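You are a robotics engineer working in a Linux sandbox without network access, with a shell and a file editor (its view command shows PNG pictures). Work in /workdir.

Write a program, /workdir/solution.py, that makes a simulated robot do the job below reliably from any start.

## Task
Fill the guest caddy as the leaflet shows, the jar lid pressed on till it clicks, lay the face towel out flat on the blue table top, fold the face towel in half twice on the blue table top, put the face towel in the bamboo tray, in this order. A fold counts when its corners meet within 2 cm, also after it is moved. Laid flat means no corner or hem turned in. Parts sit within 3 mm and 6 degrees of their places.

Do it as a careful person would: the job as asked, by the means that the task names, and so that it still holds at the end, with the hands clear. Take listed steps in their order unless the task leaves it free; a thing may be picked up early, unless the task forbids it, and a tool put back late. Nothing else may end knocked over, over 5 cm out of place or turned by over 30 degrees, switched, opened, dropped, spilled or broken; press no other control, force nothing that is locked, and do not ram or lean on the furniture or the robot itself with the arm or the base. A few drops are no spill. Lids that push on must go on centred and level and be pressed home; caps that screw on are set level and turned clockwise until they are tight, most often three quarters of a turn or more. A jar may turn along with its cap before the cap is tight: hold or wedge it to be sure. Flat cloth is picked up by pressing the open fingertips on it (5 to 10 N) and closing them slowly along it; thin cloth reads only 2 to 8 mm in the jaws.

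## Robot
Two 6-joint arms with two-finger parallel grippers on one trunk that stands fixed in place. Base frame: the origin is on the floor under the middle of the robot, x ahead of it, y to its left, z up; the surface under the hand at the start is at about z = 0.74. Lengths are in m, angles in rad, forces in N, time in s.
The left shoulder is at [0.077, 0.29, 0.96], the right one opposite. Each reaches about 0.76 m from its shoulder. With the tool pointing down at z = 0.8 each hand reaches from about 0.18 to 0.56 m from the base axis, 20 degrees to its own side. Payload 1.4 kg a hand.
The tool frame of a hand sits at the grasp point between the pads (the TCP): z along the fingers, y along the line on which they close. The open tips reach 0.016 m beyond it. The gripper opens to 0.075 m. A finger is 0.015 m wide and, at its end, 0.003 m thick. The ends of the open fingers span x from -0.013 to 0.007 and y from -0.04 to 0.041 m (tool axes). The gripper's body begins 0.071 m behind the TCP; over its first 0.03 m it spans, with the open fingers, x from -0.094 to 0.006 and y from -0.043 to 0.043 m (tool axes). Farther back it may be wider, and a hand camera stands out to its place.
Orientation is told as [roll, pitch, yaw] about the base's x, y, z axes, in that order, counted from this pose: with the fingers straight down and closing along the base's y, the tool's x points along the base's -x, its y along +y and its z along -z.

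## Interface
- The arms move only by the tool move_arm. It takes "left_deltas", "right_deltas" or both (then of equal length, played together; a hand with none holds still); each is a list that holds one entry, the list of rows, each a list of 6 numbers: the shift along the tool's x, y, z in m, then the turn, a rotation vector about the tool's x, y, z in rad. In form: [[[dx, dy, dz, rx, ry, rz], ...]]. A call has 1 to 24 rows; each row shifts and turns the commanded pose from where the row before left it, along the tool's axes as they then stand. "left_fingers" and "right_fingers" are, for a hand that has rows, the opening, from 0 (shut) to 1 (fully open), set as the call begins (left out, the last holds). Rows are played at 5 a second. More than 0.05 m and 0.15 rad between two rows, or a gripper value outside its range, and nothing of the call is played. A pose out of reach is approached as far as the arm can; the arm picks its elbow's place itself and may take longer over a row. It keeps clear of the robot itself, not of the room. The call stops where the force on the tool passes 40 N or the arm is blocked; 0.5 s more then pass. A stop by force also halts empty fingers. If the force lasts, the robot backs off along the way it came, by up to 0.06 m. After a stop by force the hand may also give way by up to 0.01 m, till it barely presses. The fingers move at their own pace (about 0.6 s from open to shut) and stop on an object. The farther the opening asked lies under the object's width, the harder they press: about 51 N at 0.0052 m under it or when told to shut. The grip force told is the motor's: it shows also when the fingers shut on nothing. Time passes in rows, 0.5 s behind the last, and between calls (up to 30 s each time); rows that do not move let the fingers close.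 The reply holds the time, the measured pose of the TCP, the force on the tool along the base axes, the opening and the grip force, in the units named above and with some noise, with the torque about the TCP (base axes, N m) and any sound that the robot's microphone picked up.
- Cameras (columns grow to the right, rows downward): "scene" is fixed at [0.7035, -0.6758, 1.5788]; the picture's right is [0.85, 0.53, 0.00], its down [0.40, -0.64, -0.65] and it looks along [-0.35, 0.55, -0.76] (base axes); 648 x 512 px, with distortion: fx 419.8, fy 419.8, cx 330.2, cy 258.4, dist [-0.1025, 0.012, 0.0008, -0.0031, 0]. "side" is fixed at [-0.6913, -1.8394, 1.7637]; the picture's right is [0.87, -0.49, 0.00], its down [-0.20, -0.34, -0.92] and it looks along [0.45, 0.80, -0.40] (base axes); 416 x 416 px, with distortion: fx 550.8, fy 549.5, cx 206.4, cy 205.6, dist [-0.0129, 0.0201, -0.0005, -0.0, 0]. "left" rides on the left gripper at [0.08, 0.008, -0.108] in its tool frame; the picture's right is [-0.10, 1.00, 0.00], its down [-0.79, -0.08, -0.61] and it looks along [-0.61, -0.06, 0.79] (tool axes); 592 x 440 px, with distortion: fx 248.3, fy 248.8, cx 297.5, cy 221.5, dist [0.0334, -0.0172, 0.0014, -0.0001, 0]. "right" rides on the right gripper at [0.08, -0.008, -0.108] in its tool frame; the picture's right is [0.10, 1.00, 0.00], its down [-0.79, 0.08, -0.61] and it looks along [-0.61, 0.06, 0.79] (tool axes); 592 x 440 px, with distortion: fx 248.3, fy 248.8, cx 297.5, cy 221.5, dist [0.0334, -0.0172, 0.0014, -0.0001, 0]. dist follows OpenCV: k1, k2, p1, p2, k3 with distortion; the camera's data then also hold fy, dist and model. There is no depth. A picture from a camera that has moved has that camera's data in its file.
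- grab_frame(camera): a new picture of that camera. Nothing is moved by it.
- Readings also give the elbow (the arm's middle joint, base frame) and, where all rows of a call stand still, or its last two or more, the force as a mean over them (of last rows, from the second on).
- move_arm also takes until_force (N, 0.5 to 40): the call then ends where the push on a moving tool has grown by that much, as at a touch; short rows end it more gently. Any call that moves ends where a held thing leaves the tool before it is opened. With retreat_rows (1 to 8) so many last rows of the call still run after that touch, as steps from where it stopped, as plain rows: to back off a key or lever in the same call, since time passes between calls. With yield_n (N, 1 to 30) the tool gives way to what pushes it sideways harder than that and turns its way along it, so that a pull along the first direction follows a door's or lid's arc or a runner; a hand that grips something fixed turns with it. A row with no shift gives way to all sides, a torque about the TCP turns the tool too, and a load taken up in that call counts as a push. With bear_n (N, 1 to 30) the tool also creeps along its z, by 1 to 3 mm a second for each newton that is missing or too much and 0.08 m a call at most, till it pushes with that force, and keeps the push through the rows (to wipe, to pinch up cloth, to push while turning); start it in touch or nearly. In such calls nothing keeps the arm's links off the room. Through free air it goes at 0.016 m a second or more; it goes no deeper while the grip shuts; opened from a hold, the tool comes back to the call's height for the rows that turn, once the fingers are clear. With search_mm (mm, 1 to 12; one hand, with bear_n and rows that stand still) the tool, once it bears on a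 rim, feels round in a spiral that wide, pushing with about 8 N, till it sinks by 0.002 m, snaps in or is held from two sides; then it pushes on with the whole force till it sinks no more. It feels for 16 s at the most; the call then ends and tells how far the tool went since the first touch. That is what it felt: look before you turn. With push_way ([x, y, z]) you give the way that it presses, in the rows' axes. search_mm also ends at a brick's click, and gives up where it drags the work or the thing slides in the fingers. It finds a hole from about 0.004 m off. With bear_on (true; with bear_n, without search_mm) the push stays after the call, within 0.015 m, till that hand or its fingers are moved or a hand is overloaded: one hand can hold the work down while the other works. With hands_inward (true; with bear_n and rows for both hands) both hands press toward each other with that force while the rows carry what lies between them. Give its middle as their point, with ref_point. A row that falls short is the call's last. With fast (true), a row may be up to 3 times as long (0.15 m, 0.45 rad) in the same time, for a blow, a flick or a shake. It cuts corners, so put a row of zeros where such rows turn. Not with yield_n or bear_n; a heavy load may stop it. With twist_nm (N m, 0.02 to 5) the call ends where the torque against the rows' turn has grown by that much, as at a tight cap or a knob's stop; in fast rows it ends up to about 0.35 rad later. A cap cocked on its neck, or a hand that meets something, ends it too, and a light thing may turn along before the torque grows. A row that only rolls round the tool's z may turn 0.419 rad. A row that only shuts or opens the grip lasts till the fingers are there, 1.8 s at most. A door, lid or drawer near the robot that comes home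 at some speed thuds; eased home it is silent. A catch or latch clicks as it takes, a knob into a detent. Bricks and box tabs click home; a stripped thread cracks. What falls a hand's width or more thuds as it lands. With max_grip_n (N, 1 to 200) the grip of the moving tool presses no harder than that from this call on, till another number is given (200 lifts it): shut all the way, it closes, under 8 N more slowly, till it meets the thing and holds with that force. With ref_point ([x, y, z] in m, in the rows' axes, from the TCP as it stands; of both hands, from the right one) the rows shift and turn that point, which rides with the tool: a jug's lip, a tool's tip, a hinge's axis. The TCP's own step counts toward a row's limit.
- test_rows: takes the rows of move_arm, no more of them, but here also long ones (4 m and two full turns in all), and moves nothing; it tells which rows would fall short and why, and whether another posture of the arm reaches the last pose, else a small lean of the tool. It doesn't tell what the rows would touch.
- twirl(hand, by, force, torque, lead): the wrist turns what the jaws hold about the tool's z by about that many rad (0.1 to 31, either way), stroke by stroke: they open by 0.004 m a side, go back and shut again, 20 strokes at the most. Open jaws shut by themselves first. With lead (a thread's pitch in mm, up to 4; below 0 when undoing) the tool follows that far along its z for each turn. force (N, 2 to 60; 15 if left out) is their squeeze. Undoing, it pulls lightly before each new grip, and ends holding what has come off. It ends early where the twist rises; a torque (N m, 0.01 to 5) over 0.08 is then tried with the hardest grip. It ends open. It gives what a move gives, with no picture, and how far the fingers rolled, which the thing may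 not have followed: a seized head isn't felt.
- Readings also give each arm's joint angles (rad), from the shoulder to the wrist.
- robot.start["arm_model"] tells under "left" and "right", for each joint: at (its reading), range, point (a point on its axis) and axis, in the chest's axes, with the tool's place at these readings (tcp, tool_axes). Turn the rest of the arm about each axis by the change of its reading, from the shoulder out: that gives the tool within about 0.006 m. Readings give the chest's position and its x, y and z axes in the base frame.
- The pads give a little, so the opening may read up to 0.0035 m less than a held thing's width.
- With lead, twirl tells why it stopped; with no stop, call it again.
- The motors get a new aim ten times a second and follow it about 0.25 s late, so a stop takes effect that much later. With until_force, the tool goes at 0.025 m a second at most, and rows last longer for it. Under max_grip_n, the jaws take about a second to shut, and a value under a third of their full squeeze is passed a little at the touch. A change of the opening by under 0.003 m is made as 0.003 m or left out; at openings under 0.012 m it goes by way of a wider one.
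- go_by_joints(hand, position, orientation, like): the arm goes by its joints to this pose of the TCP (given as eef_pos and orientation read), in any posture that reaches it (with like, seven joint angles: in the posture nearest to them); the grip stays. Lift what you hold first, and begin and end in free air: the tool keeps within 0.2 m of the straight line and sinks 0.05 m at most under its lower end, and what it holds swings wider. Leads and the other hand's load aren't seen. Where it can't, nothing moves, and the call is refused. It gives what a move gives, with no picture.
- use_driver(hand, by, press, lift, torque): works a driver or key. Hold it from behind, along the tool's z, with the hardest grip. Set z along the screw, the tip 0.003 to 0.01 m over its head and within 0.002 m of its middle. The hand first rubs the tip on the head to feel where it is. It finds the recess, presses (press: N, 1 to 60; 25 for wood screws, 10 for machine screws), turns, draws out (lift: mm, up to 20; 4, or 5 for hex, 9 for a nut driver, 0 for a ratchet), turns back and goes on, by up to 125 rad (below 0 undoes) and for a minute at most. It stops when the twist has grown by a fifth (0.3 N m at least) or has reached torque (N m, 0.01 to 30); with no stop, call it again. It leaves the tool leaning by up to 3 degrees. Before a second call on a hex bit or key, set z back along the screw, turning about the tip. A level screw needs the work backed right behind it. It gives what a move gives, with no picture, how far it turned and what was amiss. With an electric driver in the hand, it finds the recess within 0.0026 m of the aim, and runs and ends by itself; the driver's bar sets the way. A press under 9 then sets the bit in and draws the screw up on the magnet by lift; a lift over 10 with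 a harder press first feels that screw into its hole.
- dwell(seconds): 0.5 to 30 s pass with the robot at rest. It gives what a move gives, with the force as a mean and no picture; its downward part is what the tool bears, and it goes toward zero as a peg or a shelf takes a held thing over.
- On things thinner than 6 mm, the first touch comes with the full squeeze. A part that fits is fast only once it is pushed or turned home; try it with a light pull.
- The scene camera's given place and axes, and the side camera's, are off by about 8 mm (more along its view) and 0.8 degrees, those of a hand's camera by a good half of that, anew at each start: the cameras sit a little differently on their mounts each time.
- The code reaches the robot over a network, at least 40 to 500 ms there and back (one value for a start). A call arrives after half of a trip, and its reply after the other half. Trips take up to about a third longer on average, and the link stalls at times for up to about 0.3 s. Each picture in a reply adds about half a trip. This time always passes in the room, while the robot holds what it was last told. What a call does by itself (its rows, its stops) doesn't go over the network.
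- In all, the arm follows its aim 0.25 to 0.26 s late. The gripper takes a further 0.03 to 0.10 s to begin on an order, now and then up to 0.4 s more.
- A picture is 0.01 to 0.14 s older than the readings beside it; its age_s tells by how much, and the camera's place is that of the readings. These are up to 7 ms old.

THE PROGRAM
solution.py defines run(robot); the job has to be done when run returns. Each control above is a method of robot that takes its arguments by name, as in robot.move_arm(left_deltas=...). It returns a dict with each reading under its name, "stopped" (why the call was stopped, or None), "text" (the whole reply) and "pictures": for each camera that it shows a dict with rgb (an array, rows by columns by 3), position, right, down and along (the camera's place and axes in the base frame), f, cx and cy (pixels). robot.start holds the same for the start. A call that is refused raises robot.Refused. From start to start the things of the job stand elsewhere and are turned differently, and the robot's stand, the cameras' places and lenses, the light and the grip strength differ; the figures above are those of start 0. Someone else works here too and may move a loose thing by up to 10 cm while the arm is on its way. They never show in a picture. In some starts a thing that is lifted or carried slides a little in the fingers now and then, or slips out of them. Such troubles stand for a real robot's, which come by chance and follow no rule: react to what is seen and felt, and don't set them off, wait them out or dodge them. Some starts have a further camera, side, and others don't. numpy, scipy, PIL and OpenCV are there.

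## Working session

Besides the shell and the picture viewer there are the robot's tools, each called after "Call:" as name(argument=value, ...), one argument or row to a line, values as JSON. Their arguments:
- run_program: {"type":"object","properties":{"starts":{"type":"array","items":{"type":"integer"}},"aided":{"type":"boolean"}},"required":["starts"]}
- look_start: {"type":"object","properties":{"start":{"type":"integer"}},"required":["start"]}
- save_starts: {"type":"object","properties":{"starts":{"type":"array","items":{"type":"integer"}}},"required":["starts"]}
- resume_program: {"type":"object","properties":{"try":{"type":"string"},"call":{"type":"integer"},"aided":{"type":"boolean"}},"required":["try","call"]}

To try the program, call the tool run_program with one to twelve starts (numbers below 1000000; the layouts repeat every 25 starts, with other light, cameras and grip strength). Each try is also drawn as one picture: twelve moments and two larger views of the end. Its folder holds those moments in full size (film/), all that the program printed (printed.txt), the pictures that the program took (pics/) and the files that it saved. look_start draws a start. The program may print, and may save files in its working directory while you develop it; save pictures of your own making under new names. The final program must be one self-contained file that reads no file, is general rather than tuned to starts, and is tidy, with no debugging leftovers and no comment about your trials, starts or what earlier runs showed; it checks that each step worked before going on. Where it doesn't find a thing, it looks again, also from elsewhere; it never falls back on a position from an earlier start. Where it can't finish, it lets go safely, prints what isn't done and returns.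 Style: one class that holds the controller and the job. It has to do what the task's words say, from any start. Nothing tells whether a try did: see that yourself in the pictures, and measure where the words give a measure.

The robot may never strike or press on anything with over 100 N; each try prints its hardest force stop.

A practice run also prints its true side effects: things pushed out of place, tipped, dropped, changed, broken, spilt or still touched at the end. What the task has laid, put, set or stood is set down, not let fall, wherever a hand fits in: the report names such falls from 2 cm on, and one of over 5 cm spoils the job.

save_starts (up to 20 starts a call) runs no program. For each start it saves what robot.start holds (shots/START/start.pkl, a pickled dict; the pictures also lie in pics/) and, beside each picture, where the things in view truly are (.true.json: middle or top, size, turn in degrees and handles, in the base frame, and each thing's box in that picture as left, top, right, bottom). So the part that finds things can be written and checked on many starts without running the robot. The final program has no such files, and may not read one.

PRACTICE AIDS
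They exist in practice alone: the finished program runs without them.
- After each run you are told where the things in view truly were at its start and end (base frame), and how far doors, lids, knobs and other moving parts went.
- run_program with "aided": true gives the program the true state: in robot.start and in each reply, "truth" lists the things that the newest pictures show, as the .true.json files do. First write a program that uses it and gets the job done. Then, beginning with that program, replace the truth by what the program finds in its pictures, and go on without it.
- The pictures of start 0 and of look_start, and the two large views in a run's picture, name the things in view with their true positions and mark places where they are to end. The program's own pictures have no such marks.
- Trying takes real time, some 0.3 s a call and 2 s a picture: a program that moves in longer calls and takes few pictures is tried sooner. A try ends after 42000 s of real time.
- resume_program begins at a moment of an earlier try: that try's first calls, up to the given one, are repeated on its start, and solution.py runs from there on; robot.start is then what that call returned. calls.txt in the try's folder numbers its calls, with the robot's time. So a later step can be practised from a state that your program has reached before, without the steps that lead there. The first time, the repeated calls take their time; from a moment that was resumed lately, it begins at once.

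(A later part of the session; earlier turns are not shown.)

View /workdir/view/a.png

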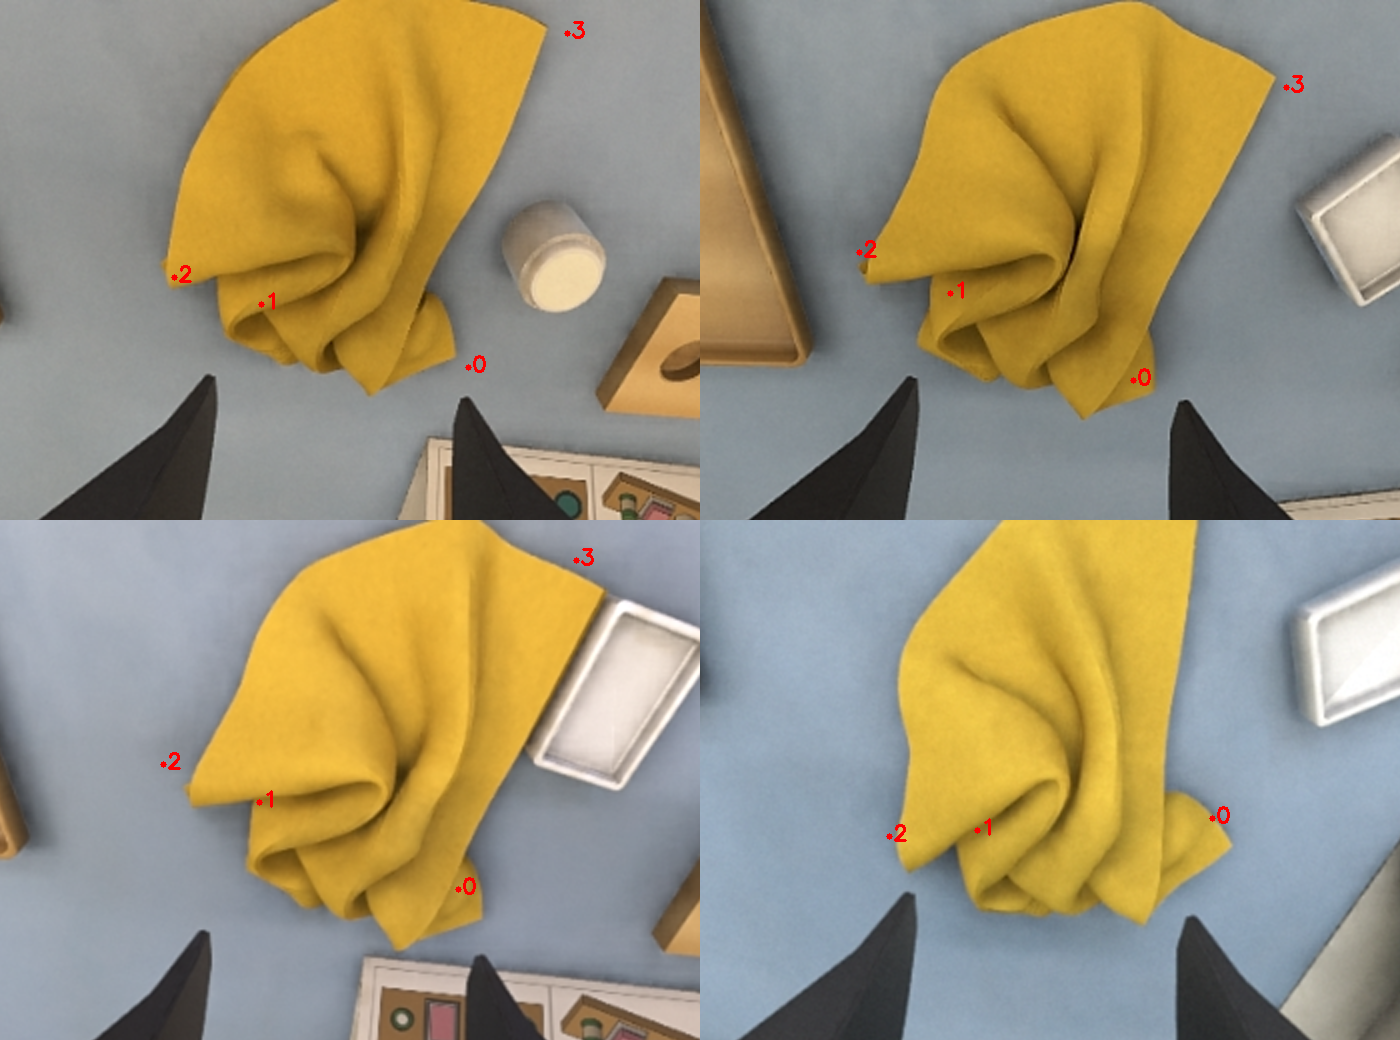

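```bash
cd /workdir && f=$(find runs/005_start9 -name log.txt); head -52 $f | cut -c1-90; tail -n +79 $f | cut -c1-700 | grep -v -E "^(left_|chest|right_joint|right_elbow|right_orient|right_finger|right_open)" | head -70
```

```text
0 20.0 [ 12.4 -11.7  -6.4   9.3  -6.    8.9] [1.9, -0.7, 1.0] 34.0
0 22.0 [15.6 -9.9 -9.1 12.2 -6.4  8.3] [1.0, 0.2, 2.0] 35.1
0 26.0 [ 20.5 -11.3  -0.    5.3  -7.8   2.3] [-0.2, 0.3, 0.3] 36.2
0 30.0 [23.8 -9.4 -2.1  6.8 -5.9  2.6] [-3.0, 0.9, -0.5] 37.3
0 20.0 [20.  -9.6 -1.4  7.3 -6.   2.8] [-2.9, 1.0, -0.2] 38.4
0 10.0 [16.  -9.5 -1.5  6.4 -5.6  3.8] [-0.4, 0.3, 0.7] 39.7
0 0 [  6.1 -10.4  -0.1   5.9  -5.8   2.9] [0.7, -1.2, 1.5] 40.8
0 -10.0 [ -5.2 -10.4  -0.5   6.2  -6.1   1.7] [-0.2, -1.7, 0.5] 41.9
0 -12.0 [ -7.5 -10.2   0.    5.5  -6.1   1.4] [-2.2, 0.2, 0.9] 43.0
0 -16.0 [-11.4  -8.7  -2.    7.9  -6.6   0.6] [-1.3, -0.8, -0.1] 44.2
0 -20.0 [-16.7  -9.2  -1.5   6.   -6.4   0.1] [-0.7, 0.3, 1.2] 45.2
0 -20.0 [-16.8  -7.4  -4.    8.6  -6.7   0.1] [-1.5, 0.1, 0.2] 46.4
0 0 [-6.2 -8.2 -1.4  6.1 -4.4  0.7] [-2.2, 0.8, 0.4] 47.6
1 20.0 [-6.9  8.9 -1.6  7.1 -6.8  0.5] [1.1, 0.1, 0.9] 48.7
1 22.0 [-6.6  9.2 -1.3  6.5 -6.7  0.7] [-0.7, -0.2, 0.8] 49.8
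1 26.0 [-6.3  8.3  0.5  3.6 -6.8 -1. ] [0.1, -0.3, 1.7] 50.9
1 30.0 [-4.7 17.7 -0.7  4.5 -5.9 -1.1] [-1.3, 0.2, 0.6] 52.1
1 20.0 [-4.4 16.9 -1.1  5.8 -5.6  1. ] [-3.0, 1.0, -0.5] 53.2
1 10.0 [-5.2 15.7 -1.7  5.7 -5.4  0.3] [1.3, -0.3, -1.3] 54.3
1 0 [-3.9 15.1 -1.8  5.2 -5.4 -0.4] [2.4, -0.3, -1.4] 55.4
1 -10.0 [-3.2 12.9 -1.6  5.5 -3.9  1.2] [1.1, 0.5, -1.4] 56.5
1 -12.0 [-4.4 10.5 -0.3  4.4 -5.9 -0.1] [0.9, -0.2, -1.3] 57.7
1 -16.0 [-4.9  0.8 -2.9  4.5 -5.7 -1.8] [1.7, 0.1, -1.4] 58.8
1 -20.0 [-6.9  0.  -2.1  4.5 -5.7 -1.8] [-1.3, 0.1, -2.5] 59.9
1 -20.0 [-4.7  0.7 -3.5  5.2 -5.7 -1.6] [1.2, -0.3, -0.7] 61.0
1 0 [-4.7  1.8 -2.4  2.9 -5.7 -1.6] [2.4, 0.4, 0.5] 62.1
2 20.0 [-3.   1.2 16.8  0.8 -3.3  0.5] [-3.1, 0.9, 0.5] 63.3
2 22.0 [-4.1  1.1 16.2  1.3 -5.5 -0.6] [1.2, 0.2, 0.2] 64.4
2 26.0 [-2.7  1.2 16.5  1.2 -3.4 -0.2] [2.2, 0.1, 0.6] 65.5
2 30.0 [-3.4  1.6 22.1  0.9 -5.3 -0.8] [2.5, -0.6, 0.5] 66.8
2 20.0 [-3.6  0.9 22.7  0.  -5.2 -1. ] [-1.3, 0.6, -0.3] 67.8
2 10.0 [-3.5  2.5 18.1  0.9 -5.7 -0. ] [-3.3, 1.3, -0.6] 68.9
2 0 [-3.3  0.9 11.   0.7 -4.8 -1. ] [-3.9, 1.3, -0.8] 70.0
2 -10.0 [-3.   1.1 -2.5  1.8 -5.1  0. ] [-2.2, 0.9, -0.6] 71.3
2 -12.0 [-3.5  1.  -2.4  1.8 -5.2 -0.4] [-2.3, 0.1, 0.2] 72.3
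2 -16.0 [ -2.4  -0.6 -12.4   0.6  -3.2   1.3] [2.1, -0.1, -0.5] 73.6
2 -20.0 [ -2.4  -0.7 -11.4  -0.3  -3.2   1.3] [-1.6, 1.1, -0.4] 74.6
2 -20.0 [ -3.    0.2 -13.3   1.4  -5.4   0.7] [-2.2, 0.6, -0.2] 75.7
2 0 [-4.2  2.3 -9.6  0.5 -6.3 -0.3] [-1.2, 0.8, 0.2] 76.9
3 20.0 [-2.9 -0.1 -1.5  5.1 -4.8 -1.7] [4.5, -0.3, -0.4] 78.0
3 22.0 [-2.8 -0.2 -0.5  4.3 -4.8 -1.7] [2.1, -0.6, -0.4] 79.1
3 26.0 [-3.5  0.3 -1.8 21.2 -4.7 -1. ] [0.0, -0.7, 0.6] 80.2
3 30.0 [-2.7  0.2 -2.5 22.  -4.5 -0.3] [2.4, -0.6, -0.1] 81.3
3 20.0 [-4.7  0.4 -2.  21.1 -5.7 -1.2] [-0.1, 0.3, 0.0] 82.4
3 10.0 [-3.8  0.9 -1.8 20.6 -4.7 -1.3] [-2.9, 0.4, 0.7] 83.5
3 0 [-2.9  0.1 -1.   8.6 -4.1 -0.7] [-0.5, 0.6, -0.5] 84.6
3 -10.0 [-1.9  0.8 -2.4 -0.7 -3.1 -1.9] [0.2, 0.7, -0.2] 85.7
3 -12.0 [-1.9  1.  -1.9 -1.4 -3.1 -1.9] [-1.8, -0.6, -0.8] 86.8
3 -16.0 [-1.9  1.3 -2.7 -0.9 -3.1 -1.9] [-1.8, 0.0, 0.9] 87.8
3 -20.0 [ -2.6   1.3  -2.1 -10.7  -4.2  -2.9] [0.1, 0.1, -0.4] 89.0
3 -20.0 [ -2.6   1.2  -2.3 -10.4  -4.2  -2.9] [0.3, 0.0, 0.7] 90.1
3 0 [-3.6  0.2  0.3 -5.2 -6.2 -3.6] [0.6, -0.6, 0.4] 91.2
STOP time_s: 125.8
right_eef_pos: [0.3787, -0.1683, 0.7565]
right_wrist_force: [0.0, -0.9, 0.9]
right_moment: [0.01, 0.05, -0.02]
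right joints allow a turn about the tool's z of: [1.745, -2.443]
stopped in row 13 (right hand): the force on the tool changed by as much as was asked; the commanded pose now lies on the row's line, as far along as the tool got
time_s: 125.8
right_eef_pos: [0.3787, -0.1683, 0.7565]
right_wrist_force: [0.0, -0.9, 0.9]
right_moment: [0.01, 0.05, -0.02]
right joints allow a turn about the tool's z of: [1.745, -2.443]
stopped in row 13 (right hand): the force on the tool changed by as much as was asked; the commanded pose now lies on the row's line, as far along as the tool got
time_s: 127.2
right_eef_pos: [0.3787, -0.1683, 0.7565]
right_wrist_force: [-0.6, -0.4, 1.0]
right_mean force: [-0.11, -0.46, 0.9]
right_moment: [0.03, 0.01, -0.02]
right joints allow a turn about the tool's z of: [1.745, -2.443]
time_s: 129.8
right_eef_pos: [0.379, -0.1679, 0.7549]
right_wrist_force: [-2.6, -0.9, 7.6]
right_mean force: [-2.13, -0.88, 6.86]
right_moment: [0.02, -0.01, 0.0]
right joints allow a turn about the tool's z of: [1.745, -2.443]
time_s: 131.3
right_eef_pos: [0.379, -0.1678, 0.7549]
right_wrist_force: [-2.0, -1.2, 8.9]
right_mean force: [-2.41, -1.26, 9.05]
right_moment: [0.06, -0.08, 0.0]
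right joints allow a turn about the tool's z of: [1.745, -2.443]
time_s: 132.6
right_eef_pos: [0.3733, -0.17, 0.7916]
right_wrist_force: [1.5, 1.5, -2.2]
right_moment: [0.02, -0.05, 0.02]
right joints allow a turn about the tool's z of: [1.745, -2.443]
```

```bash
cd /workdir && df -h . | tail -1; du -sh runs shots; ls runs/005_start9 runs/005_start9/pics | head -40; head -5 runs/005_start9/calls.txt | cut -c1-200; cat runs/005_start9/pics/$(ls runs/005_start9/pics | grep json | grep -v true| tail -1) | cut -c1-600; python - <<'E'
import sys; sys.path.insert(0,'dev')
from lib import *
from ld import ld
L=ld('005_start9')['log']+ld('005_start12')['log']
ims=[big(make_view(e['pic']),1) for e in L if e['cam']=='right'][-7:]
montage([ims[0],ims[1],ims[-2],ims[-1]],2,'view/a.png',1.5)
E
```

```text
/dev/vda        252G  1.8G   80G   3% /
156M	runs
174M	shots
runs/005_start9:
calls.txt
film
film.png
log.pkl
log.txt
pics
printed.txt
solution.py

runs/005_start9/pics:
000_left.json
000_left.png
000_right.json
000_right.png
000_scene.json
000_scene.png
000_side.json
000_side.png
005_right.json
005_right.png
006_scene.json
006_scene.png
008_right.json
008_right.png
011_right.json
011_right.png
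012_left.json
012_left.png
014_left.json
014_left.png
017_left.json
017_left.png
021_right.json
021_right.png
023_right.json
023_right.png
1 1.9 s move_arm
2 4.6 s move_arm
3 8.1 s move_arm
4 8.6 s grab_frame
5 9.2 s grab_frame
{"position": [0.2656, -0.3765, 1.0388], "right": [-0.0938, 0.9955, -0.0122], "down": [0.7344, 0.0776, 0.6743], "along": [0.6721, 0.0544, -0.7384], "f": 248.3, "cx": 297.5, "cy": 221.5, "fy": 248.8, "dist": [0.0334, -0.0172, 0.0014, -0.0001, 0], "model": "radial", "age_s": 0.108}
```

View /workdir/view/a.png

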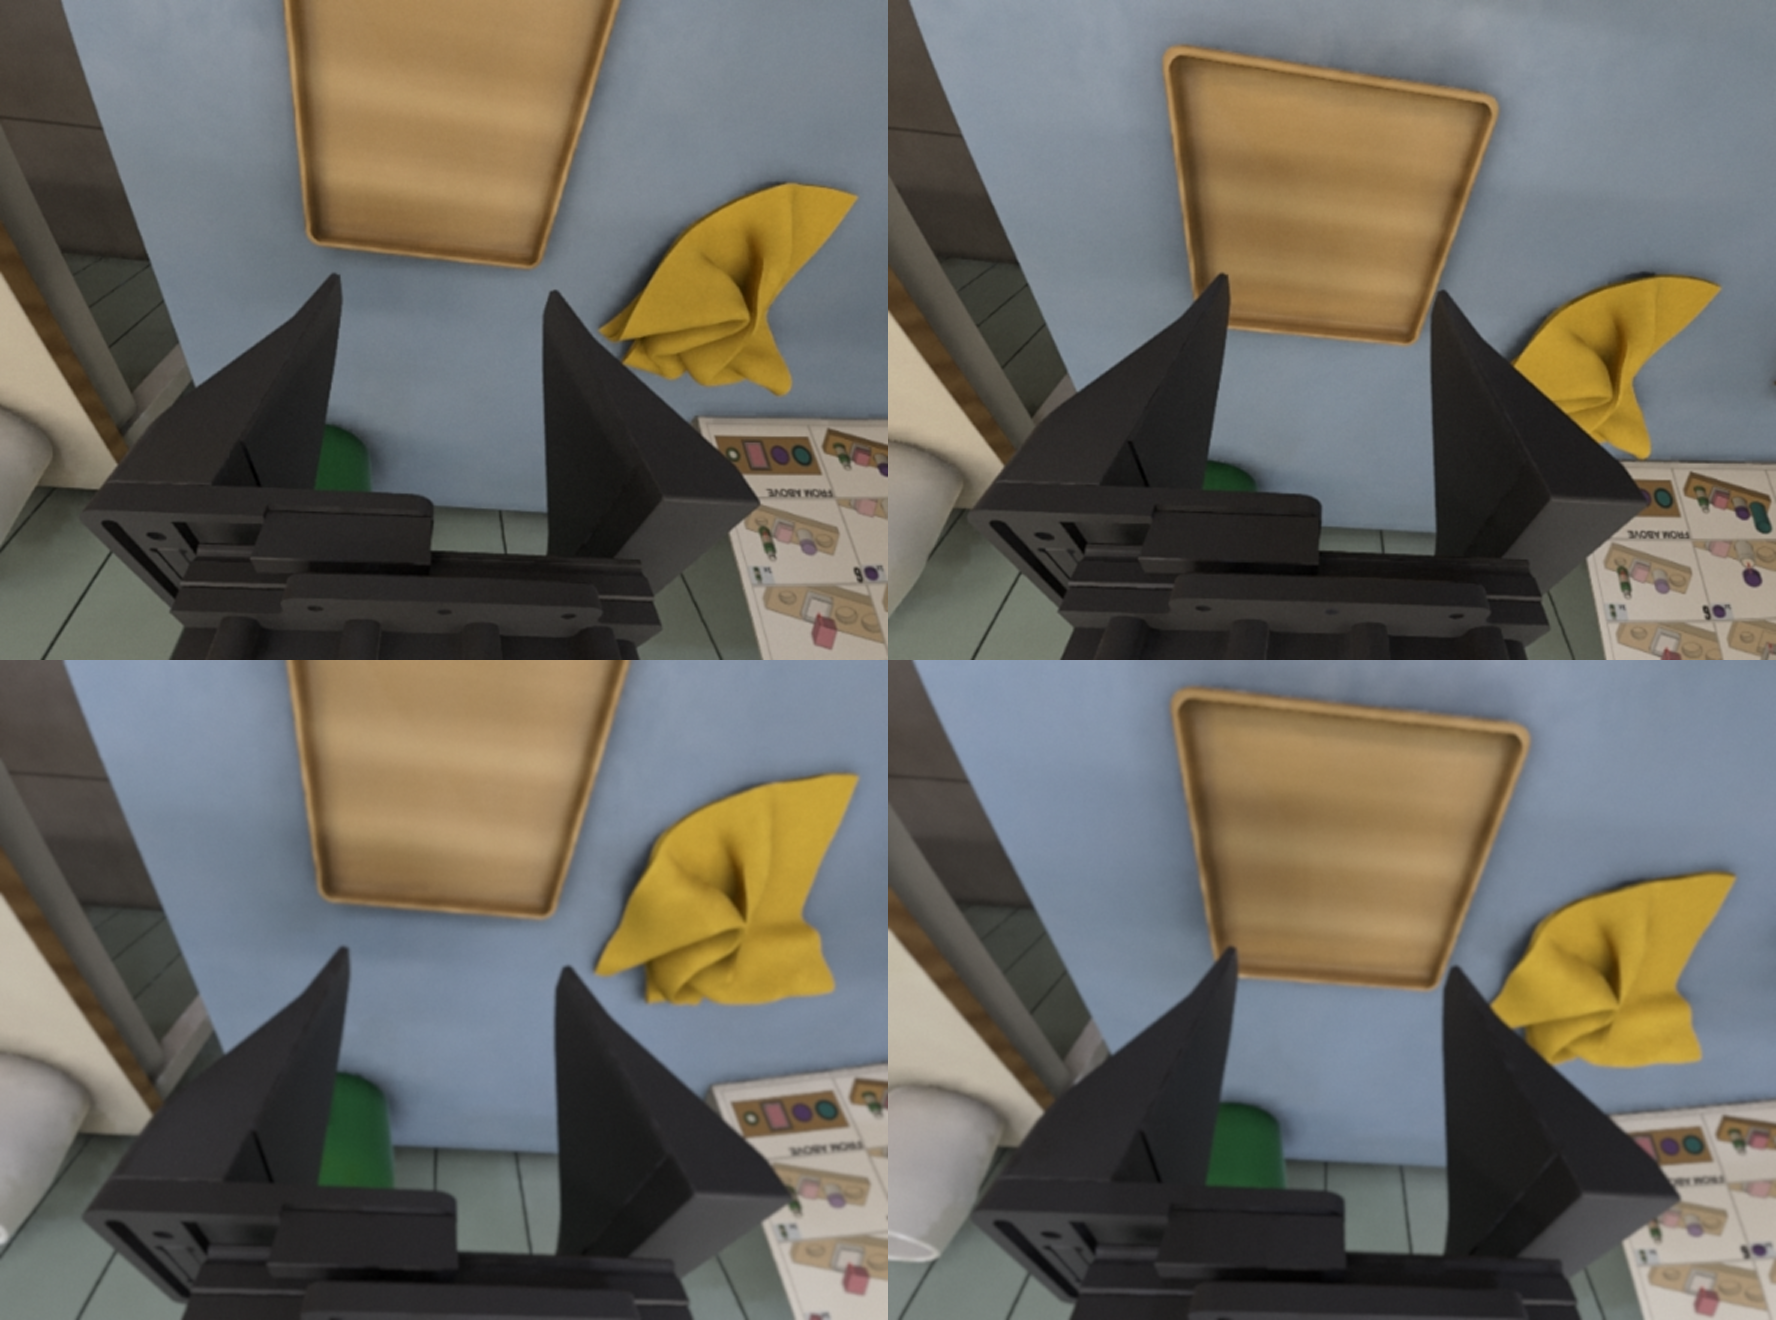

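```bash
cd /workdir && python - <<'E'
import re
s=open('src/20_shapes.py').read()
a=s.index('# The open finger on the side')
s=s[:a]+'''# The open finger on the side of +y as its camera sees it: up the back, over the tip, down the pad.
FINGER_LINE = np.array([
    [0.006, 0.0523, -0.0289], [0.006, 0.0478, -0.0189], [0.006, 0.0444, -0.0089],
    [0.006, 0.0428, 0.0011], [0.007, 0.0401, 0.0111], [0.0072, 0.0375, 0.0111],
    [-0.007, 0.0375, 0.0111], [-0.0146, 0.0375, 0.0031], [-0.0275, 0.0376, -0.0149]])
'''
open('src/20_shapes.py','w').write(s)
s=open('src/30_vision.py').read()
a=s.index('def fit_fingers')
s=s[:a]+'''def fit_fingers(view, tcp, axes, spread):
    """The pose of the open hand as its own camera sees it."""
    mask = cv2.GaussianBlur(view.dark.astype(np.float32), (0, 0), 0.7)
    fingers = [resampled(line, 0.0012, closed=False)
               for line in (FINGER_LINE, FINGER_LINE[::-1] * [1, -1, 1])]
    where, ways = (np.vstack(part) for part in zip(*fingers))

    def edges_at(here, turned, reach):
        points = where @ turned.T + here
        along = project(view, points + 1e-4 * ways @ turned.T) - project(view, points)
        return [(points, turned_left(unit(along)), mask)]

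    return fit_edges(view, edges_at, tcp, axes, spread, (22, 14, 8, 4, 3, 2, 2),
                     np.zeros_like(view.dark))
'''
open('src/30_vision.py','w').write(s)
E
cat > src/50_core.py <<'E'


# ---------------------------------------------------------------------------- the controller

# What the filter holds: for each arm the lasting and the passing errors of its joint readings and
# the turn and shift of its camera on the mount; then x, y and yaw of the caddy and of the tray.
LASTING = {"left": np.arange(0, 6), "right": np.arange(18, 24)}
PASSING = {"left": np.arange(6, 12), "right": np.arange(24, 30)}
MOUNT = {"left": np.arange(12, 18), "right": np.arange(30, 36)}
LANDMARK = {"caddy": np.arange(36, 39), "tray": np.arange(39, 42)}
PASSING_SPREAD = np.array([0.0015, 0.002, 0.002, 0.002, 0.002, 0.002])

STIFFNESS = np.array([80.0, 80.0, 80.0, 40.0, 10.0, 10.0])   # of the joints, N m per rad
LAG = np.array([0.005, 0.012, 0.008, 0.008, 0.006, 0.006])   # of a joint behind its aim, rad


class GuestCaddyJob:
    """The robot's controller, and the job in terms of it."""

    def __init__(self, robot):
        self.robot, self.reading = robot, robot.start
        chest = np.array(robot.start["chest position"])
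        self.arms = {hand: chain(robot.start["arm_model"][hand], chest) for hand in HANDS}
        self.aims = {hand: self.angles(hand) for hand in HANDS}
        self.last_seen = dict(self.aims)
        self.mean, self.spread = np.zeros(42), np.zeros((42, 42))
        self.cameras, self.table = {}, {}
        for hand in HANDS:
            self.reset(LASTING[hand], [0.03, 0.03, 0.035, 0.05, 0.05, 0.05])
            self.reset(PASSING[hand], PASSING_SPREAD)
            self.reset(MOUNT[hand], [0.008] * 3 + [0.005] * 3)
            view = make_view(robot.start["pictures"][hand])
            p, axes = self.read_pose(hand)
            self.cameras[hand] = ((view.place - p) @ axes, view.axes @ axes)
            self.table[hand] = np.array([130.0, 145.0, 160.0])
        self.fingers = {hand: 1.0 for hand in HANDS}
        self.fingers_seen = set()
        self.things = {}
        self.held = {}

    # ------------------------------------------------------------------------ where the arms are

    def read_pose(self, hand):
        turn = Rotation.from_euler("xyz", self.reading[hand + "_orientation"])
        return np.array(self.reading[hand + "_eef_pos"]), turn.as_matrix() @ DOWN

    def angles(self, hand, pose=None):
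        """The joint angles that go with a pose as it is read, by default the present one."""
        arm = self.arms[hand]
        near = np.array(self.reading[hand + "_joint angles"])[arm.used]
        return inverse(arm, *(pose or self.read_pose(hand)), near, margin=-0.1)[0]

    def errors(self, hand):
        return self.mean[LASTING[hand]] + self.mean[PASSING[hand]]

    def pose(self, hand):
        """The TCP and the tool's axes as they truly are."""
        return forward(self.arms[hand], self.angles(hand) + self.errors(hand))[:2]

    def reset(self, entries, spread, mean=0.0):
        self.spread[entries, :] = self.spread[:, entries] = 0.0
        self.spread[entries, entries] = np.square(spread)
        self.mean[entries] = mean

    def learn(self, slope, before, fit):
        """Takes a fit into the filter; before is the covariance that the fit began with."""
        gain = self.spread @ slope.T @ np.linalg.inv(before)
        self.mean += gain @ fit.twist
        self.spread -= gain @ (before - fit.spread) @ gain.T
        self.spread = (self.spread + self.spread.T) / 2
        for name, entries in LANDMARK.items():
            if name in self.things:
                x, y, yaw = self.mean[entries]
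                self.things[name] = Record(p=np.array([x, y, TABLE]), axes=yawed(yaw))

    def place_camera(self, view):
        """Gives a hand's view the place that its camera truly had, as far as that is known."""
        view.tcp, view.tool, *view.joints = forward(self.arms[view.hand],
                                                    view.angles + self.errors(view.hand))
        (place, axes), mount = self.cameras[view.hand], self.mean[MOUNT[view.hand]]
        view.place = view.tcp + view.tool @ (place + mount[3:])
        view.axes = axes @ rot(mount[:3]).T @ view.tool.T

    def view_slope(self, view, p, rides=False):
        """How the filter's entries turn and shift a thing at p in the view."""
        slope, hand = np.zeros((6, len(self.mean))), view.hand
        slope[:3, MOUNT[hand][:3]] = slope[3:, MOUNT[hand][3:]] = -view.tool
        slope[3:, MOUNT[hand][:3]] = skew(p - view.place) @ view.tool
        if not rides:
            slope[:, LASTING[hand]] = slope[:, PASSING[hand]] = -jacobian(p, *view.joints)
        return slope

    # ------------------------------------------------------------------------ looking

    def look(self, hand):
        """A new picture from a hand, with all that it tells of the arm's errors taken in."""
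        view = make_view(self.robot.grab_frame(camera=hand)["pictures"][hand])
        place, axes = self.cameras[hand]
        tool = view.axes.T @ axes
        view.hand, view.angles = hand, self.angles(hand, (view.place - tool @ place, tool))
        kept = np.exp(-np.abs(view.angles - self.last_seen[hand]).max() / 0.3)
        entries = PASSING[hand]
        self.mean[entries] *= kept
        self.spread[entries, :] *= kept
        self.spread[:, entries] *= kept
        self.spread[entries, entries] += (1.05 - kept ** 2) * PASSING_SPREAD ** 2
        self.last_seen[hand] = view.angles
        self.place_camera(view)
        colour = table_colour(view)
        self.table[hand] = self.table[hand] if colour is None else colour
        balance(view, self.table[hand])
        if hand not in self.fingers_seen and self.reading[hand + "_opening"] > 0.074:
            self.see_fingers(view)
        view.landmarks = [name for name in LANDMARK if self.see_landmark(view, name)]
        return view

    def see_fingers(self, view):
        slope = self.view_slope(view, view.tcp, rides=True)
        before = slope @ self.spread @ slope.T + np.diag([0.004] * 3 + [0.0005] * 3) ** 2
        fit = fit_fingers(view, view.tcp, view.tool, before)
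        if fit.share > 0.8:
            self.learn(slope, before, fit)
            self.place_camera(view)
            self.fingers_seen.add(view.hand)

    def covered(self, view, *but):
        """Mask of what hides other things in the view: the robot and the parts."""
        things = [(name, thing.p, thing.axes) for name, thing in self.things.items()
                  if name in SEATS and name not in but and name not in self.held]
        for name, grip in self.held.items():
            if name not in but and grip.hand == view.hand:
                things.append((name, view.tcp + view.tool @ grip.p, view.tool @ grip.axes))
        return hidden_by(view, things)

    def see_landmark(self, view, name):
        """Fits the caddy or the tray where it is known to be; failing that, wherever it shows."""
        hidden, entries = self.covered(view), LANDMARK[name]
        mask = colour_mask(view, SHAPES[name].colours)
        if name in self.things:
            thing = self.things[name]
            if overlap(view, name, mask, hidden, thing.p, thing.axes)[1] < 0.3:
                return False
            self.spread[entries, entries] += np.square([0.0002, 0.0002, 0.001])
            found = locate(view, name, [self.mean[entries]], hidden)
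            if found and self.fit_landmark(view, name, hidden, found):
                return True
        found = locate(view, name, blob_seeds(view, name, hidden, on_table), hidden)
        if found is None or found.score < 0.45:
            return False
        saved = self.mean.copy(), self.spread.copy(), dict(self.things)
        yaw = wrap(heading(found.axes[:, 0]), min(SHAPES[name].period, np.pi))
        for half_turn in (0.0, np.pi)[:1 + (name == "caddy")]:
            found.axes = yawed(yaw + half_turn)
            self.reset(entries, [0.1, 0.1, 0.3], [*found.p[:2], yaw + half_turn])
            self.things[name] = found
            if self.fit_landmark(view, name, hidden, found, least=150):
                return True
        self.mean, self.spread, self.things = saved
        return False

    def fit_landmark(self, view, name, hidden, start, least=50):
        thing = self.things[name]
        slope = self.view_slope(view, thing.p)
        slope[[3, 4, 2], LANDMARK[name]] = 1.0
        before = slope @ self.spread @ slope.T + np.diag([0.001] * 3 + [0.0002] * 3) ** 2
        fit = fit_thing(view, name, thing.p, thing.axes, before, hidden, start)
        surprise = fit.twist @ np.linalg.solve(before, fit.twist)
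        if fit.share < 0.6 or fit.count < least or surprise > 60:
            return False
        self.learn(slope, before, fit)
        self.place_camera(view)
        return True
E
cat >> src/20_shapes.py <<'E'


def on_table(x, y):
    return 0.12 < x < 0.85 and -0.8 < y < 0.7
E
cat > dev/t_filt.py <<'E'
from lib import *
import lib
from ld import ld
class Fake:
    def __init__(s,start): s.start=start
    def grab_frame(s,camera): return {'pictures':{camera:s.pic}}
ft=lib.fit_thing
LOG=[]
def ft2(view,name,p,axes,spread,*a,**k):
    f=ft(view,name,p,axes,spread,*a,**k); LOG.append((name,f,f.twist@np.linalg.solve(spread,f.twist))); return f
lib.fit_thing=ft2
for r in sys.argv[1:]:
    D=ld(r); s=int(r.split('start')[1]); st=load(s); rb=Fake(st); J=GuestCaddyJob(rb); T=truth(s)
    ims=[]
    for e in D['log']:
        if e['cam'] not in HANDS: continue
        rb.pic=e['pic']; J.reading=e['read']; LOG.clear(); t0=time.time()
        v=J.look(e['cam'])
        print(e['cam'][0],'%.1fs'%(time.time()-t0),' | '.join('%s %d %.2f s%.0f'%(n,f.count,f.share,su) for n,f,su in LOG),[(n[0],((J.things[n].p-true_pose(T[{'caddy':'guest caddy','tray':'bamboo tray'}[n]])[0])[:2]*1000).round(1).tolist()) for n in v.landmarks],(J.mean[LASTING[v.hand]]*1000).round(),(J.mean[MOUNT[v.hand]]*1000).round(1))
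        o=big(v,2)
        for n in v.landmarks:
            th=J.things[n]; dots(o,project(v,outline(v,n,th.p,th.axes)[0]),2)
            if n=='caddy': dots(o,project(v,bright_edges(v,n,th.p,th.axes)[0]),2,(255,0,0))
        ims.append(o[:600])
    montage(ims[:9],3,'view/a.png',0.55)
E
python dev/t_filt.py 004_start0
```

```text
r 0.2s caddy 193 0.99 s1 | tray 42 0.88 s0 [('c', [11.7, -5.7])] [  1.  -1.  -6. -32.  25.  -2.] [ 0.5 -5.  -4.4  4.8  2.4 -8.5]
r 0.1s caddy 187 1.00 s3 | tray 55 0.50 s0 [('c', [0.9, -5.4])] [ -5.   2.  -2. -44.  21. -47.] [ 0.8 -2.8 -4.5  4.6  2.3 -8.7]
r 0.1s tray 62 0.94 s3 [] [ -5.   2.  -2. -44.  21. -47.] [ 0.8 -2.8 -4.5  4.6  2.3 -8.7]
r 0.1s tray 168 0.97 s2 [('t', [3.7, -11.0])] [ -9.   6. -15. -29.  22. -39.] [-0.6 -4.1 -5.1  4.8  2.1 -8.6]
l 0.0s caddy 246 0.99 s3 [('c', [12.7, -6.0])] [  9.   2.  -5. -41.  -6.  62.] [ 2.5 -2.7  0.3  2.7  1.5 -8.1]
l 0.0s caddy 251 0.98 s1 [('c', [11.7, -4.9])] [  8.  -2.   1. -44.  -4.  62.] [ 2.5 -2.7  0.3  2.6  1.4 -8.2]
l 0.0s caddy 254 0.99 s1 [('c', [11.3, -4.0])] [  6.  -4.   3. -44.  -4.  60.] [ 2.5 -2.6  0.4  2.6  1.4 -8.2]
l 0.0s caddy 255 0.99 s3 [('c', [11.7, -2.6])] [  2.  -1.  -3. -40.  -4.  53.] [ 2.3 -2.4  0.4  2.6  1.4 -8.1]
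l 0.0s caddy 241 1.00 s0 [('c', [11.7, -2.6])] [  2.  -1.  -3. -41.  -5.  52.] [ 1.6 -2.1  0.1  2.6  1.3 -8.2]
l 0.0s caddy 206 1.00 s3 [('c', [11.6, -2.0])] [  1.  -2.  -1. -43.  -5.  50.] [ 1.2 -0.7 -0.7  2.6  1.3 -8.3]
l 0.0s caddy 257 1.00 s4 [('c', [11.8, -1.4])] [ -1.  -1.  -2. -43.  -4.  47.] [ 1.3  0.4 -0.8  2.6  1.4 -8.4]
l 0.0s caddy 230 0.97 s1 [('c', [12.1, -1.1])] [ -1.  -2.  -1. -44.  -4.  45.] [ 0.9  1.2 -0.7  2.4  1.3 -8.4]
l 0.2s caddy 198 0.98 s4 | tray 62 0.59 s10 | tray 62 0.58 s4 [('c', [11.8, -0.8])] [ -3.  -2.  -0. -45.  -6.  43.] [-0.1  0.6 -1.2  2.7  1.  -8.4]
l 0.0s caddy 252 0.98 s4 [('c', [11.8, -0.6])] [ -3.  -2.  -1. -44.  -6.  43.] [-0.2  0.6 -1.2  2.7  1.  -8.4]
l 0.0s caddy 258 1.00 s5 [('c', [11.0, -0.3])] [ -4.  -5.   4. -45.  -7.  42.] [-0.5  0.5 -0.9  2.7  0.9 -8.3]
l 0.0s caddy 252 0.98 s1 [('c', [11.1, -0.3])] [ -5.  -5.   3. -45.  -7.  42.] [-0.6  0.7 -0.9  2.6  0.9 -8.3]
l 0.0s caddy 256 0.99 s2 [('c', [10.8, -0.3])] [ -4.  -6.   5. -45.  -7.  43.] [-1.   0.6 -0.9  2.7  0.8 -8.2]
l 0.0s caddy 254 0.99 s0 [('c', [10.7, -0.3])] [ -4.  -6.   5. -45.  -7.  43.] [-1.   0.6 -0.9  2.6  0.8 -8.2]
l 0.0s caddy 238 0.92 s1 [('c', [10.9, -0.0])] [ -5.  -5.   3. -45.  -7.  42.] [-0.7  0.5 -0.7  2.7  0.8 -8.2]
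l 0.0s caddy 256 1.00 s1 [('c', [11.0, 0.2])] [ -5.  -5.   4. -45.  -7.  42.] [-0.8  0.5 -0.7  2.7  0.8 -8.2]
l 0.0s caddy 169 0.95 s3 [('c', [10.9, -0.9])] [ -3.  -5.   2. -44.  -7.  44.] [-1.3  0.4 -1.1  2.7  0.7 -8.2]
l 0.0s caddy 211 0.92 s8 [('c', [10.7, -0.0])] [ -5.  -5.   3. -44.  -7.  43.] [-0.5 -0.5 -0.8  2.8  0.9 -8.3]
```

```bash
cd /workdir && cat > dev/t_err.py <<'E'
from lib import *
import lib
from ld import ld
from scipy.optimize import least_squares
class Fake:
    def __init__(s,start): s.start=start
    def grab_frame(s,camera): return {'pictures':{camera:s.pic}}
ALL={}
for r in ['004_start0','004_start8','004_start13','004_start17']:
    D=ld(r); s=int(r.split('start')[1]); st=load(s); rb=Fake(st); J=GuestCaddyJob(rb); T=truth(s)
    obs=[]; fing=[]
    for e in D['log']:
        if e['cam']!='left': continue
        rb.pic=e['pic']; J.reading=e['read']; v=J.look('left')
        f=fit_fingers(v,v.tcp,v.tool,np.diag([.008]*6)**2)
        if f.share>.85: fing.append(v.axes@(f.p-v.place))
        if 'caddy' not in v.landmarks: continue
        th=J.things['caddy']; f=fit_thing(v,'caddy',th.p,th.axes,np.diag([.03]*6)**2,J.covered(v))
        if f.count<150: continue
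        tp,tR=true_pose([t for t in e['truth'] if t['name']=='guest caddy'][0]) if any(t['name']=='guest caddy' for t in e['truth']) else true_pose(T['guest caddy'])
        if tR[0,0]<0: tR=tR@yawed(np.pi)
        # camera pose in the true frame
        Rc=tR@f.axes.T@v.axes.T; pc=tp+tR@f.axes.T@(v.place-f.p)
        obs.append((v.angles,pc,Rc,tp))
    fing=np.array(fing); print(r,len(obs),'finger sd',fing.std(0)*1000)
    arm=J.arms['left']; mp,mA=J.cameras['left']
    def res(x,use):
        o=[]; x=x*use
        for q,pc,Rc,tp in obs:
            p,R,P,A=forward(arm,q+x[:6])
            Rm=R@rot(x[6:9])@mA.T; pm=p+R@(mp+x[9:12])+x[12:15]
            # error of the caddy as seen
            o+=list(rotvec(Rm@Rc.T)/0.003)+list((pm+Rm@Rc.T@(tp-pc)-tp)/0.0007)
        return np.r_[o,x/np.array([.05]*6+[.01]*3+[.02]*3+[.02]*3)]
    for nm,use in [('joints+mount',[1]*12+[0]*3),('+base',[1]*15)]:
        use=np.array(use,float); so=least_squares(res,np.zeros(15),args=(use,)); x=so.x*use
        rr=so.fun[:-15].reshape(-1,6)*([3]*3+[.7]*3)
        tool_in_flange=mp+x[9:12]+rot(x[6:9])@mA.T@fing.mean(0)
        q0=J.arms['left'].zero; p0=forward(arm,q0)[0]; p1,R1=forward(arm,q0+x[:6])[:2]
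        print('  ',nm,'rms',rr.std(0),'q',(x[:6]*1000).round(),'m',(x[6:12]*1000).round(1),'base',(x[12:]*1000).round(1),'toolconst',(tool_in_flange*1000).round(1),'tcp err@start',((p1+R1@tool_in_flange+x[12:]-p0)*1000).round(1))
E
python dev/t_err.py
```

```text
004_start0 18 finger sd [0.03 0.04 0.08]
   joints+mount rms [4.38 4.55 2.97 0.89 1.01 1.55] q [ -2. -13.  24. -45.  -8.  44.] m [  0.3 -12.4  -1.8   8.3   1.7 -10.9] base [0. 0. 0.] toolconst [ 4.4  0.6 -3.4] tcp err@start [-0.8 -4.3  0.3]
   +base rms [2.06 2.96 2.35 0.46 0.82 0.48] q [ -3.  -5.  10. -53.  -9.  43.] m [-3.2  0.2 -1.7  3.7  0.2 -7.1] base [-10.1   1.7   3.1] toolconst [ 1.3 -0.5  1.5] tcp err@start [-2.8 -6.4 -0.7]
004_start8 17 finger sd [0.01 0.03 0.04]
   joints+mount rms [4.35 3.54 2.35 0.69 1.32 0.77] q [  6.   4.  -1.   7.  17. -32.] m [-2.8 -4.8  1.3 -7.6 -0.5  6.6] base [0. 0. 0.] toolconst [-1.2 -1.2 -0. ] tcp err@start [ 0.9  1.9 -1.1]
   +base rms [3.83 3.94 2.48 0.48 0.84 0.62] q [ 10.   2.  19.  -6.  17. -28.] m [-2.3 -9.2  1.1 -4.8  0.2  8.4] base [5.2 0.  5.9] toolconst [ 1.1 -0.5  1.4] tcp err@start [ 1.8  2.9 -0.8]
004_start13 16 finger sd [0.03 0.05 0.08]
   joints+mount rms [2.87 3.11 2.54 0.46 1.01 0.52] q [ 26.   3.   2. -10.  68.  33.] m [ -1.5 -10.1  -1.3   1.9   0.7   0.6] base [0. 0. 0.] toolconst [ 1.2 -0.7 -2.7] tcp err@start [ 1.5 -0.8 -0.4]
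   +base rms [2.82 2.87 2.48 0.48 0.98 0.29] q [ 21.   6.  -1. -13.  69.  28.] m [-0.5 -7.  -1.2  1.   0.9  2. ] base [-2.8 -2.4  1.7] toolconst [ 0.5 -0.6 -1. ] tcp err@start [ 1.7 -2.3 -0.6]
004_start17 17 finger sd [0.05 0.05 0.13]
   joints+mount rms [2.66 3.75 2.29 0.74 0.78 0.51] q [-5. -2. -2. 12. -3. 40.] m [ 5.2  8.3 -1.6 -1.9 -1.5  2.5] base [0. 0. 0.] toolconst [-0.7 -0.2  2.5] tcp err@start [-1. -0. -1.]
   +base rms [1.95 4.01 2.32 0.62 0.68 0.4 ] q [-2. -6.  6. 12. -3. 43.] m [ 5.4  4.8 -1.7 -0.8 -1.3  0.9] base [ 3.5  0.5 -0.9] toolconst [0.  0.  0.6] tcp err@start [-0.3  0.8 -0.7]
```

```bash
cd /workdir && python - <<'E'
s=open('src/50_core.py').read()
s=s.replace('''# What the filter holds: for each arm the lasting and the passing errors of its joint readings and
# the turn and shift of its camera on the mount; then x, y and yaw of the caddy and of the tray.
LASTING = {"left": np.arange(0, 6), "right": np.arange(18, 24)}
PASSING = {"left": np.arange(6, 12), "right": np.arange(24, 30)}
MOUNT = {"left": np.arange(12, 18), "right": np.arange(30, 36)}
LANDMARK = {"caddy": np.arange(36, 39), "tray": np.arange(39, 42)}
PASSING_SPREAD = np.array([0.0015, 0.002, 0.002, 0.002, 0.002, 0.002])
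''','''# What the filter holds.  For each arm: the lasting and the passing errors of its joint readings,
# the turn and shift of its camera on the mount, and the shift of the whole arm.  Then x, y and
# yaw of the caddy and of the tray.
LASTING = {"left": np.arange(0, 6), "right": np.arange(21, 27)}
PASSING = {"left": np.arange(6, 12), "right": np.arange(27, 33)}
MOUNT = {"left": np.arange(12, 18), "right": np.arange(33, 39)}
SHIFT = {"left": np.arange(18, 21), "right": np.arange(39, 42)}
LANDMARK = {"caddy": np.arange(42, 45), "tray": np.arange(45, 48)}
PASSING_SPREAD = np.array([0.0015, 0.002, 0.002, 0.002, 0.002, 0.003])
''')
s=s.replace('np.zeros(42), np.zeros((42, 42))','np.zeros(48), np.zeros((48, 48))')
s=s.replace('''            self.reset(LASTING[hand], [0.03, 0.03, 0.035, 0.05, 0.05, 0.05])
''','''            self.reset(LASTING[hand], [0.02, 0.02, 0.025, 0.05, 0.05, 0.05])
            self.reset(SHIFT[hand], [0.003] * 3)
            # The readings put the TCP within millimetres, so the two errors largely cancel there.
            tcp, _, *joints = forward(self.arms[hand], self.aims[hand])
            tie = np.eye(len(self.mean))
            tie[np.ix_(SHIFT[hand], LASTING[hand])] = -jacobian(tcp, *joints)[3:]
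            self.spread = tie @ self.spread @ tie.T
''')
a=s.index('    def errors(self, hand):'); b=s.index('    def reset(')
s=s[:a]+'''    def true_arm(self, hand):
        """The chain that turns the angles read into the true pose."""
        arm, shift = self.arms[hand], self.mean[SHIFT[hand]]
        zero = arm.zero - self.mean[LASTING[hand]] - self.mean[PASSING[hand]]
        return Record(**{**vars(arm), "zero": zero, "points": arm.points + shift,
                         "tcp": arm.tcp + shift})

    def pose(self, hand):
        """The TCP and the tool's axes as they truly are."""
        return forward(self.true_arm(hand), self.angles(hand))[:2]

'''+s[b:]
s=s.replace('''forward(self.arms[view.hand],
                                                    view.angles + self.errors(view.hand))''','forward(self.true_arm(view.hand), view.angles)')
s=s.replace('''-jacobian(p, *view.joints)
''','''-jacobian(p, *view.joints)
            slope[3:, SHIFT[hand]] = -np.eye(3)
''')
open('src/50_core.py','w').write(s)
E
cat >> src/10_geom.py <<'E'


def reach(arm, p, axes, margin=0.0):
    """Like inverse, from the arm's usual posture turned towards the pose."""
    swing = heading(p - arm.points[0]) - heading(arm.tcp - arm.points[0])
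    q = arm.zero.copy()
    q[0] += swing * arm.axes[0, 2]
    q[5] = wrap(q[5] + (heading(axes[:, 1]) - heading(arm.tool[:, 1]) - swing) * arm.axes[5, 2])
    return inverse(arm, p, axes, q, margin)
E
sed -i 's/\breach\b/span/g; s/\breaches\b/spans/g' src/30_vision.py
cat > src/55_move.py <<'E'

    # ------------------------------------------------------------------------ moving

    def play(self, aims, fingers=None, **options):
        """Takes the hands' aims through lists of joint angles, one row each; tells of a stop."""
        aims = {hand: np.array([self.aims[hand], *angles]) for hand, angles in aims.items()}
        while True:
            rows = {hand: self.rows(hand, angles) for hand, angles in aims.items()}
            long = np.any([(norm(r[:, :3]) > 0.048) | (norm(r[:, 3:]) > 0.145)
                           for r in rows.values()], 0)
            if not long.any():
                break
            i = np.flatnonzero(long)
            aims = {hand: np.insert(q, i + 1, (q[i] + q[i + 1]) / 2, 0) for hand, q in aims.items()}
        for hand, opening in (fingers or {}).items():
            options[hand + "_fingers"] = float(np.clip(opening / OPENING, 0.0, 1.0))
        for first in range(0, len(long), 24):
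            for hand in aims:
                options[hand + "_deltas"] = [rows[hand][first:first + 24].tolist()]
            self.reading = self.robot.move_arm(**options)
            for hand in aims:
                self.aims[hand] = aims[hand][:first + 25][-1]
                self.sync(hand, self.reading["stopped"] or "bear_n" in options)
            if self.reading["stopped"]:
                break
        return self.reading["stopped"]

    def rows(self, hand, angles):
        poses = [forward(self.arms[hand], q)[:2] for q in angles]
        return np.array([[*(p2 - p1) @ axes1, *rotvec(axes1.T @ axes2)]
                         for (p1, axes1), (p2, axes2) in zip(poses, poses[1:])])

    def sync(self, hand, lost):
        """Checks the aim against the force read, which is the joints' pull towards it."""
        q = self.angles(hand)
        tcp, _, *joints = forward(self.arms[hand], q)
        wrench = np.concatenate([self.reading[hand + "_moment"], self.force(hand)])
        told = q - wrench @ jacobian(tcp, *joints) / STIFFNESS
        self.told = told
        if lost:
            self.aims[hand] = told

    def force(self, hand):
        return np.array(self.reading.get(hand + "_mean force", self.reading[hand + "_wrist_force"]))

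    def route(self, hand, poses, counts):
        """Joint angles along straight lines through true poses, in so many steps each."""
        arm, q = self.true_arm(hand), self.angles(hand)
        here, angles = forward(arm, q)[0], [q]
        for (p, axes), count in zip(poses, counts):
            begin, end = angles[-1], reach(arm, p, axes, 0.02)[0]
            there = forward(arm, end)[0]
            for share in np.arange(1, count + 1) / count:
                q = begin + share * (end - begin)
                angles.append(inverse(arm, here + share * (there - here), forward(arm, q)[1], q,
                                      0.02)[0])
            here = there
        return np.array(angles)

    def move(self, paths, step=0.035, press=0.0, rest=0, **options):
        """Moves hands through their lists of true poses, ahead of the joints' friction.

        With press they then push down with that force; rest adds rows that stand still.
        """
        counts = []
        for hand, poses in paths.items():
            stops = [self.pose(hand), *poses]
            counts.append([max(1.0, norm(p2 - p1) / step, norm(rotvec(axes2 @ axes1.T)) / 0.12)
                           for (p1, axes1), (p2, axes2) in zip(stops, stops[1:])])
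        counts = np.ceil(np.max(counts, 0) - 1e-3).astype(int)
        aims = {}
        for hand, poses in paths.items():
            angles = self.route(hand, poses, counts)
            lag, aims[hand] = np.clip(self.aims[hand] - angles[0], -LAG, LAG), []
            for before, q in zip(angles, angles[1:]):
                lag = np.clip(lag + 4 * (q - before), -LAG, LAG)
                aims[hand].append(q + lag)
            if press:
                tcp, _, *joints = forward(self.arms[hand], angles[-1])
                push = -press * jacobian(tcp, *joints)[5] / STIFFNESS
                aims[hand] += [aims[hand][-1] + push * share for share in (0.34, 0.67, 1.0)]
            aims[hand] += aims[hand][-1:] * rest
        return self.play(aims, **options)

    def go(self, hand, *poses, opening=None, **options):
        fingers = None if opening is None else {hand: opening}
        return self.move({hand: poses}, fingers=fingers, **options)

    def grip(self, openings, rows=3, **options):
        """Opens or shuts fingers while the hands stand still."""
        return self.play({hand: [self.aims[hand]] * rows for hand in openings}, openings, **options)
E
sed -i 's/^HANDS = /OPENING = 0.075\nHANDS = /' src/00_head.py
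sed -i '/self.fingers = {hand: 1.0/d' src/50_core.py
cat > dev/harness.py <<'E'


# ============================================================================ DEV HARNESS
import pickle, time, traceback, inspect
np.set_printoptions(precision=3, suppress=True, linewidth=200)
_LOG = open('log.txt', 'w')
_T = [0.0, 0]
def log(*a):
    print('[%d %.0f]' % (_T[1], _T[0]), *a, file=_LOG, flush=True)
class Tap:
    def __init__(s, robot):
        s.r = robot; s.start = robot.start; s.Refused = robot.Refused; s.calls = []; s.truth = robot.start.get('truth')
    def __getattr__(s, name):
        f = getattr(s.r, name)
        def call(**kw):
            t0 = time.process_time()
            r = f(**kw)
            _T[1] += 1; _T[0] = r.get('time_s', _T[0])
            if r.get('truth'): s.truth = r['truth']
            rr = dict(r)
            if r.get('pictures'):
                rr['pictures'] = {c: {**p, 'rgb': cv2.imencode('.png', np.ascontiguousarray(p['rgb']))[1]} for c, p in r['pictures'].items()}
            s.calls.append((name, kw, rr))
            if r.get('stopped'): log('STOP', r['stopped'])
            for line in r['text'].split('\n'):
                if 'sound' in line or 'click' in line or 'thud' in line or 'search' in line or 'felt' in line: log('TEXT', line[:300])
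            return r
        return call
    def thing(s, name):
        return next((t for t in s.truth or [] if t['name'] == name), None)
def tapped(main):
    def run(robot):
        tap = Tap(robot)
        try:
            main(tap)
        except Exception:
            log(traceback.format_exc()); print(traceback.format_exc()[-600:])
        pickle.dump(dict(start=robot.start, calls=tap.calls), open('log.pkl', 'wb'))
    return run
E
cat > dev/build.sh <<'E'
#!/bin/bash
# usage: build.sh [experiment files...]; with none: the clean solution
cd /workdir
if [ $# -eq 0 ]; then cat src/*.py > solution.py; else cat src/*.py dev/harness.py "$@" > solution.py; fi
python -m py_compile solution.py && wc -l solution.py
E
chmod +x dev/build.sh
python dev/t_filt.py 004_start0 004_start8 | cut -c1-130 | awk 'NR%3==1'
```

```text
Traceback (most recent call last):
  File "/workdir/dev/t_filt.py", line 1, in <module>
    from lib import *
  File "/workdir/dev/lib.py", line 3, in <module>
    for _f in sorted(glob.glob('/workdir/src/*.py')): exec(compile(open(_f).read(),_f,'exec'))
                                                           ~~~~~~~^^^^^^^^^^^^^^^^^^^^^^^^^^^
  File "/workdir/src/55_move.py", line 4
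    def play(self, aims, fingers=None, **options):
IndentationError: unexpected indent
```

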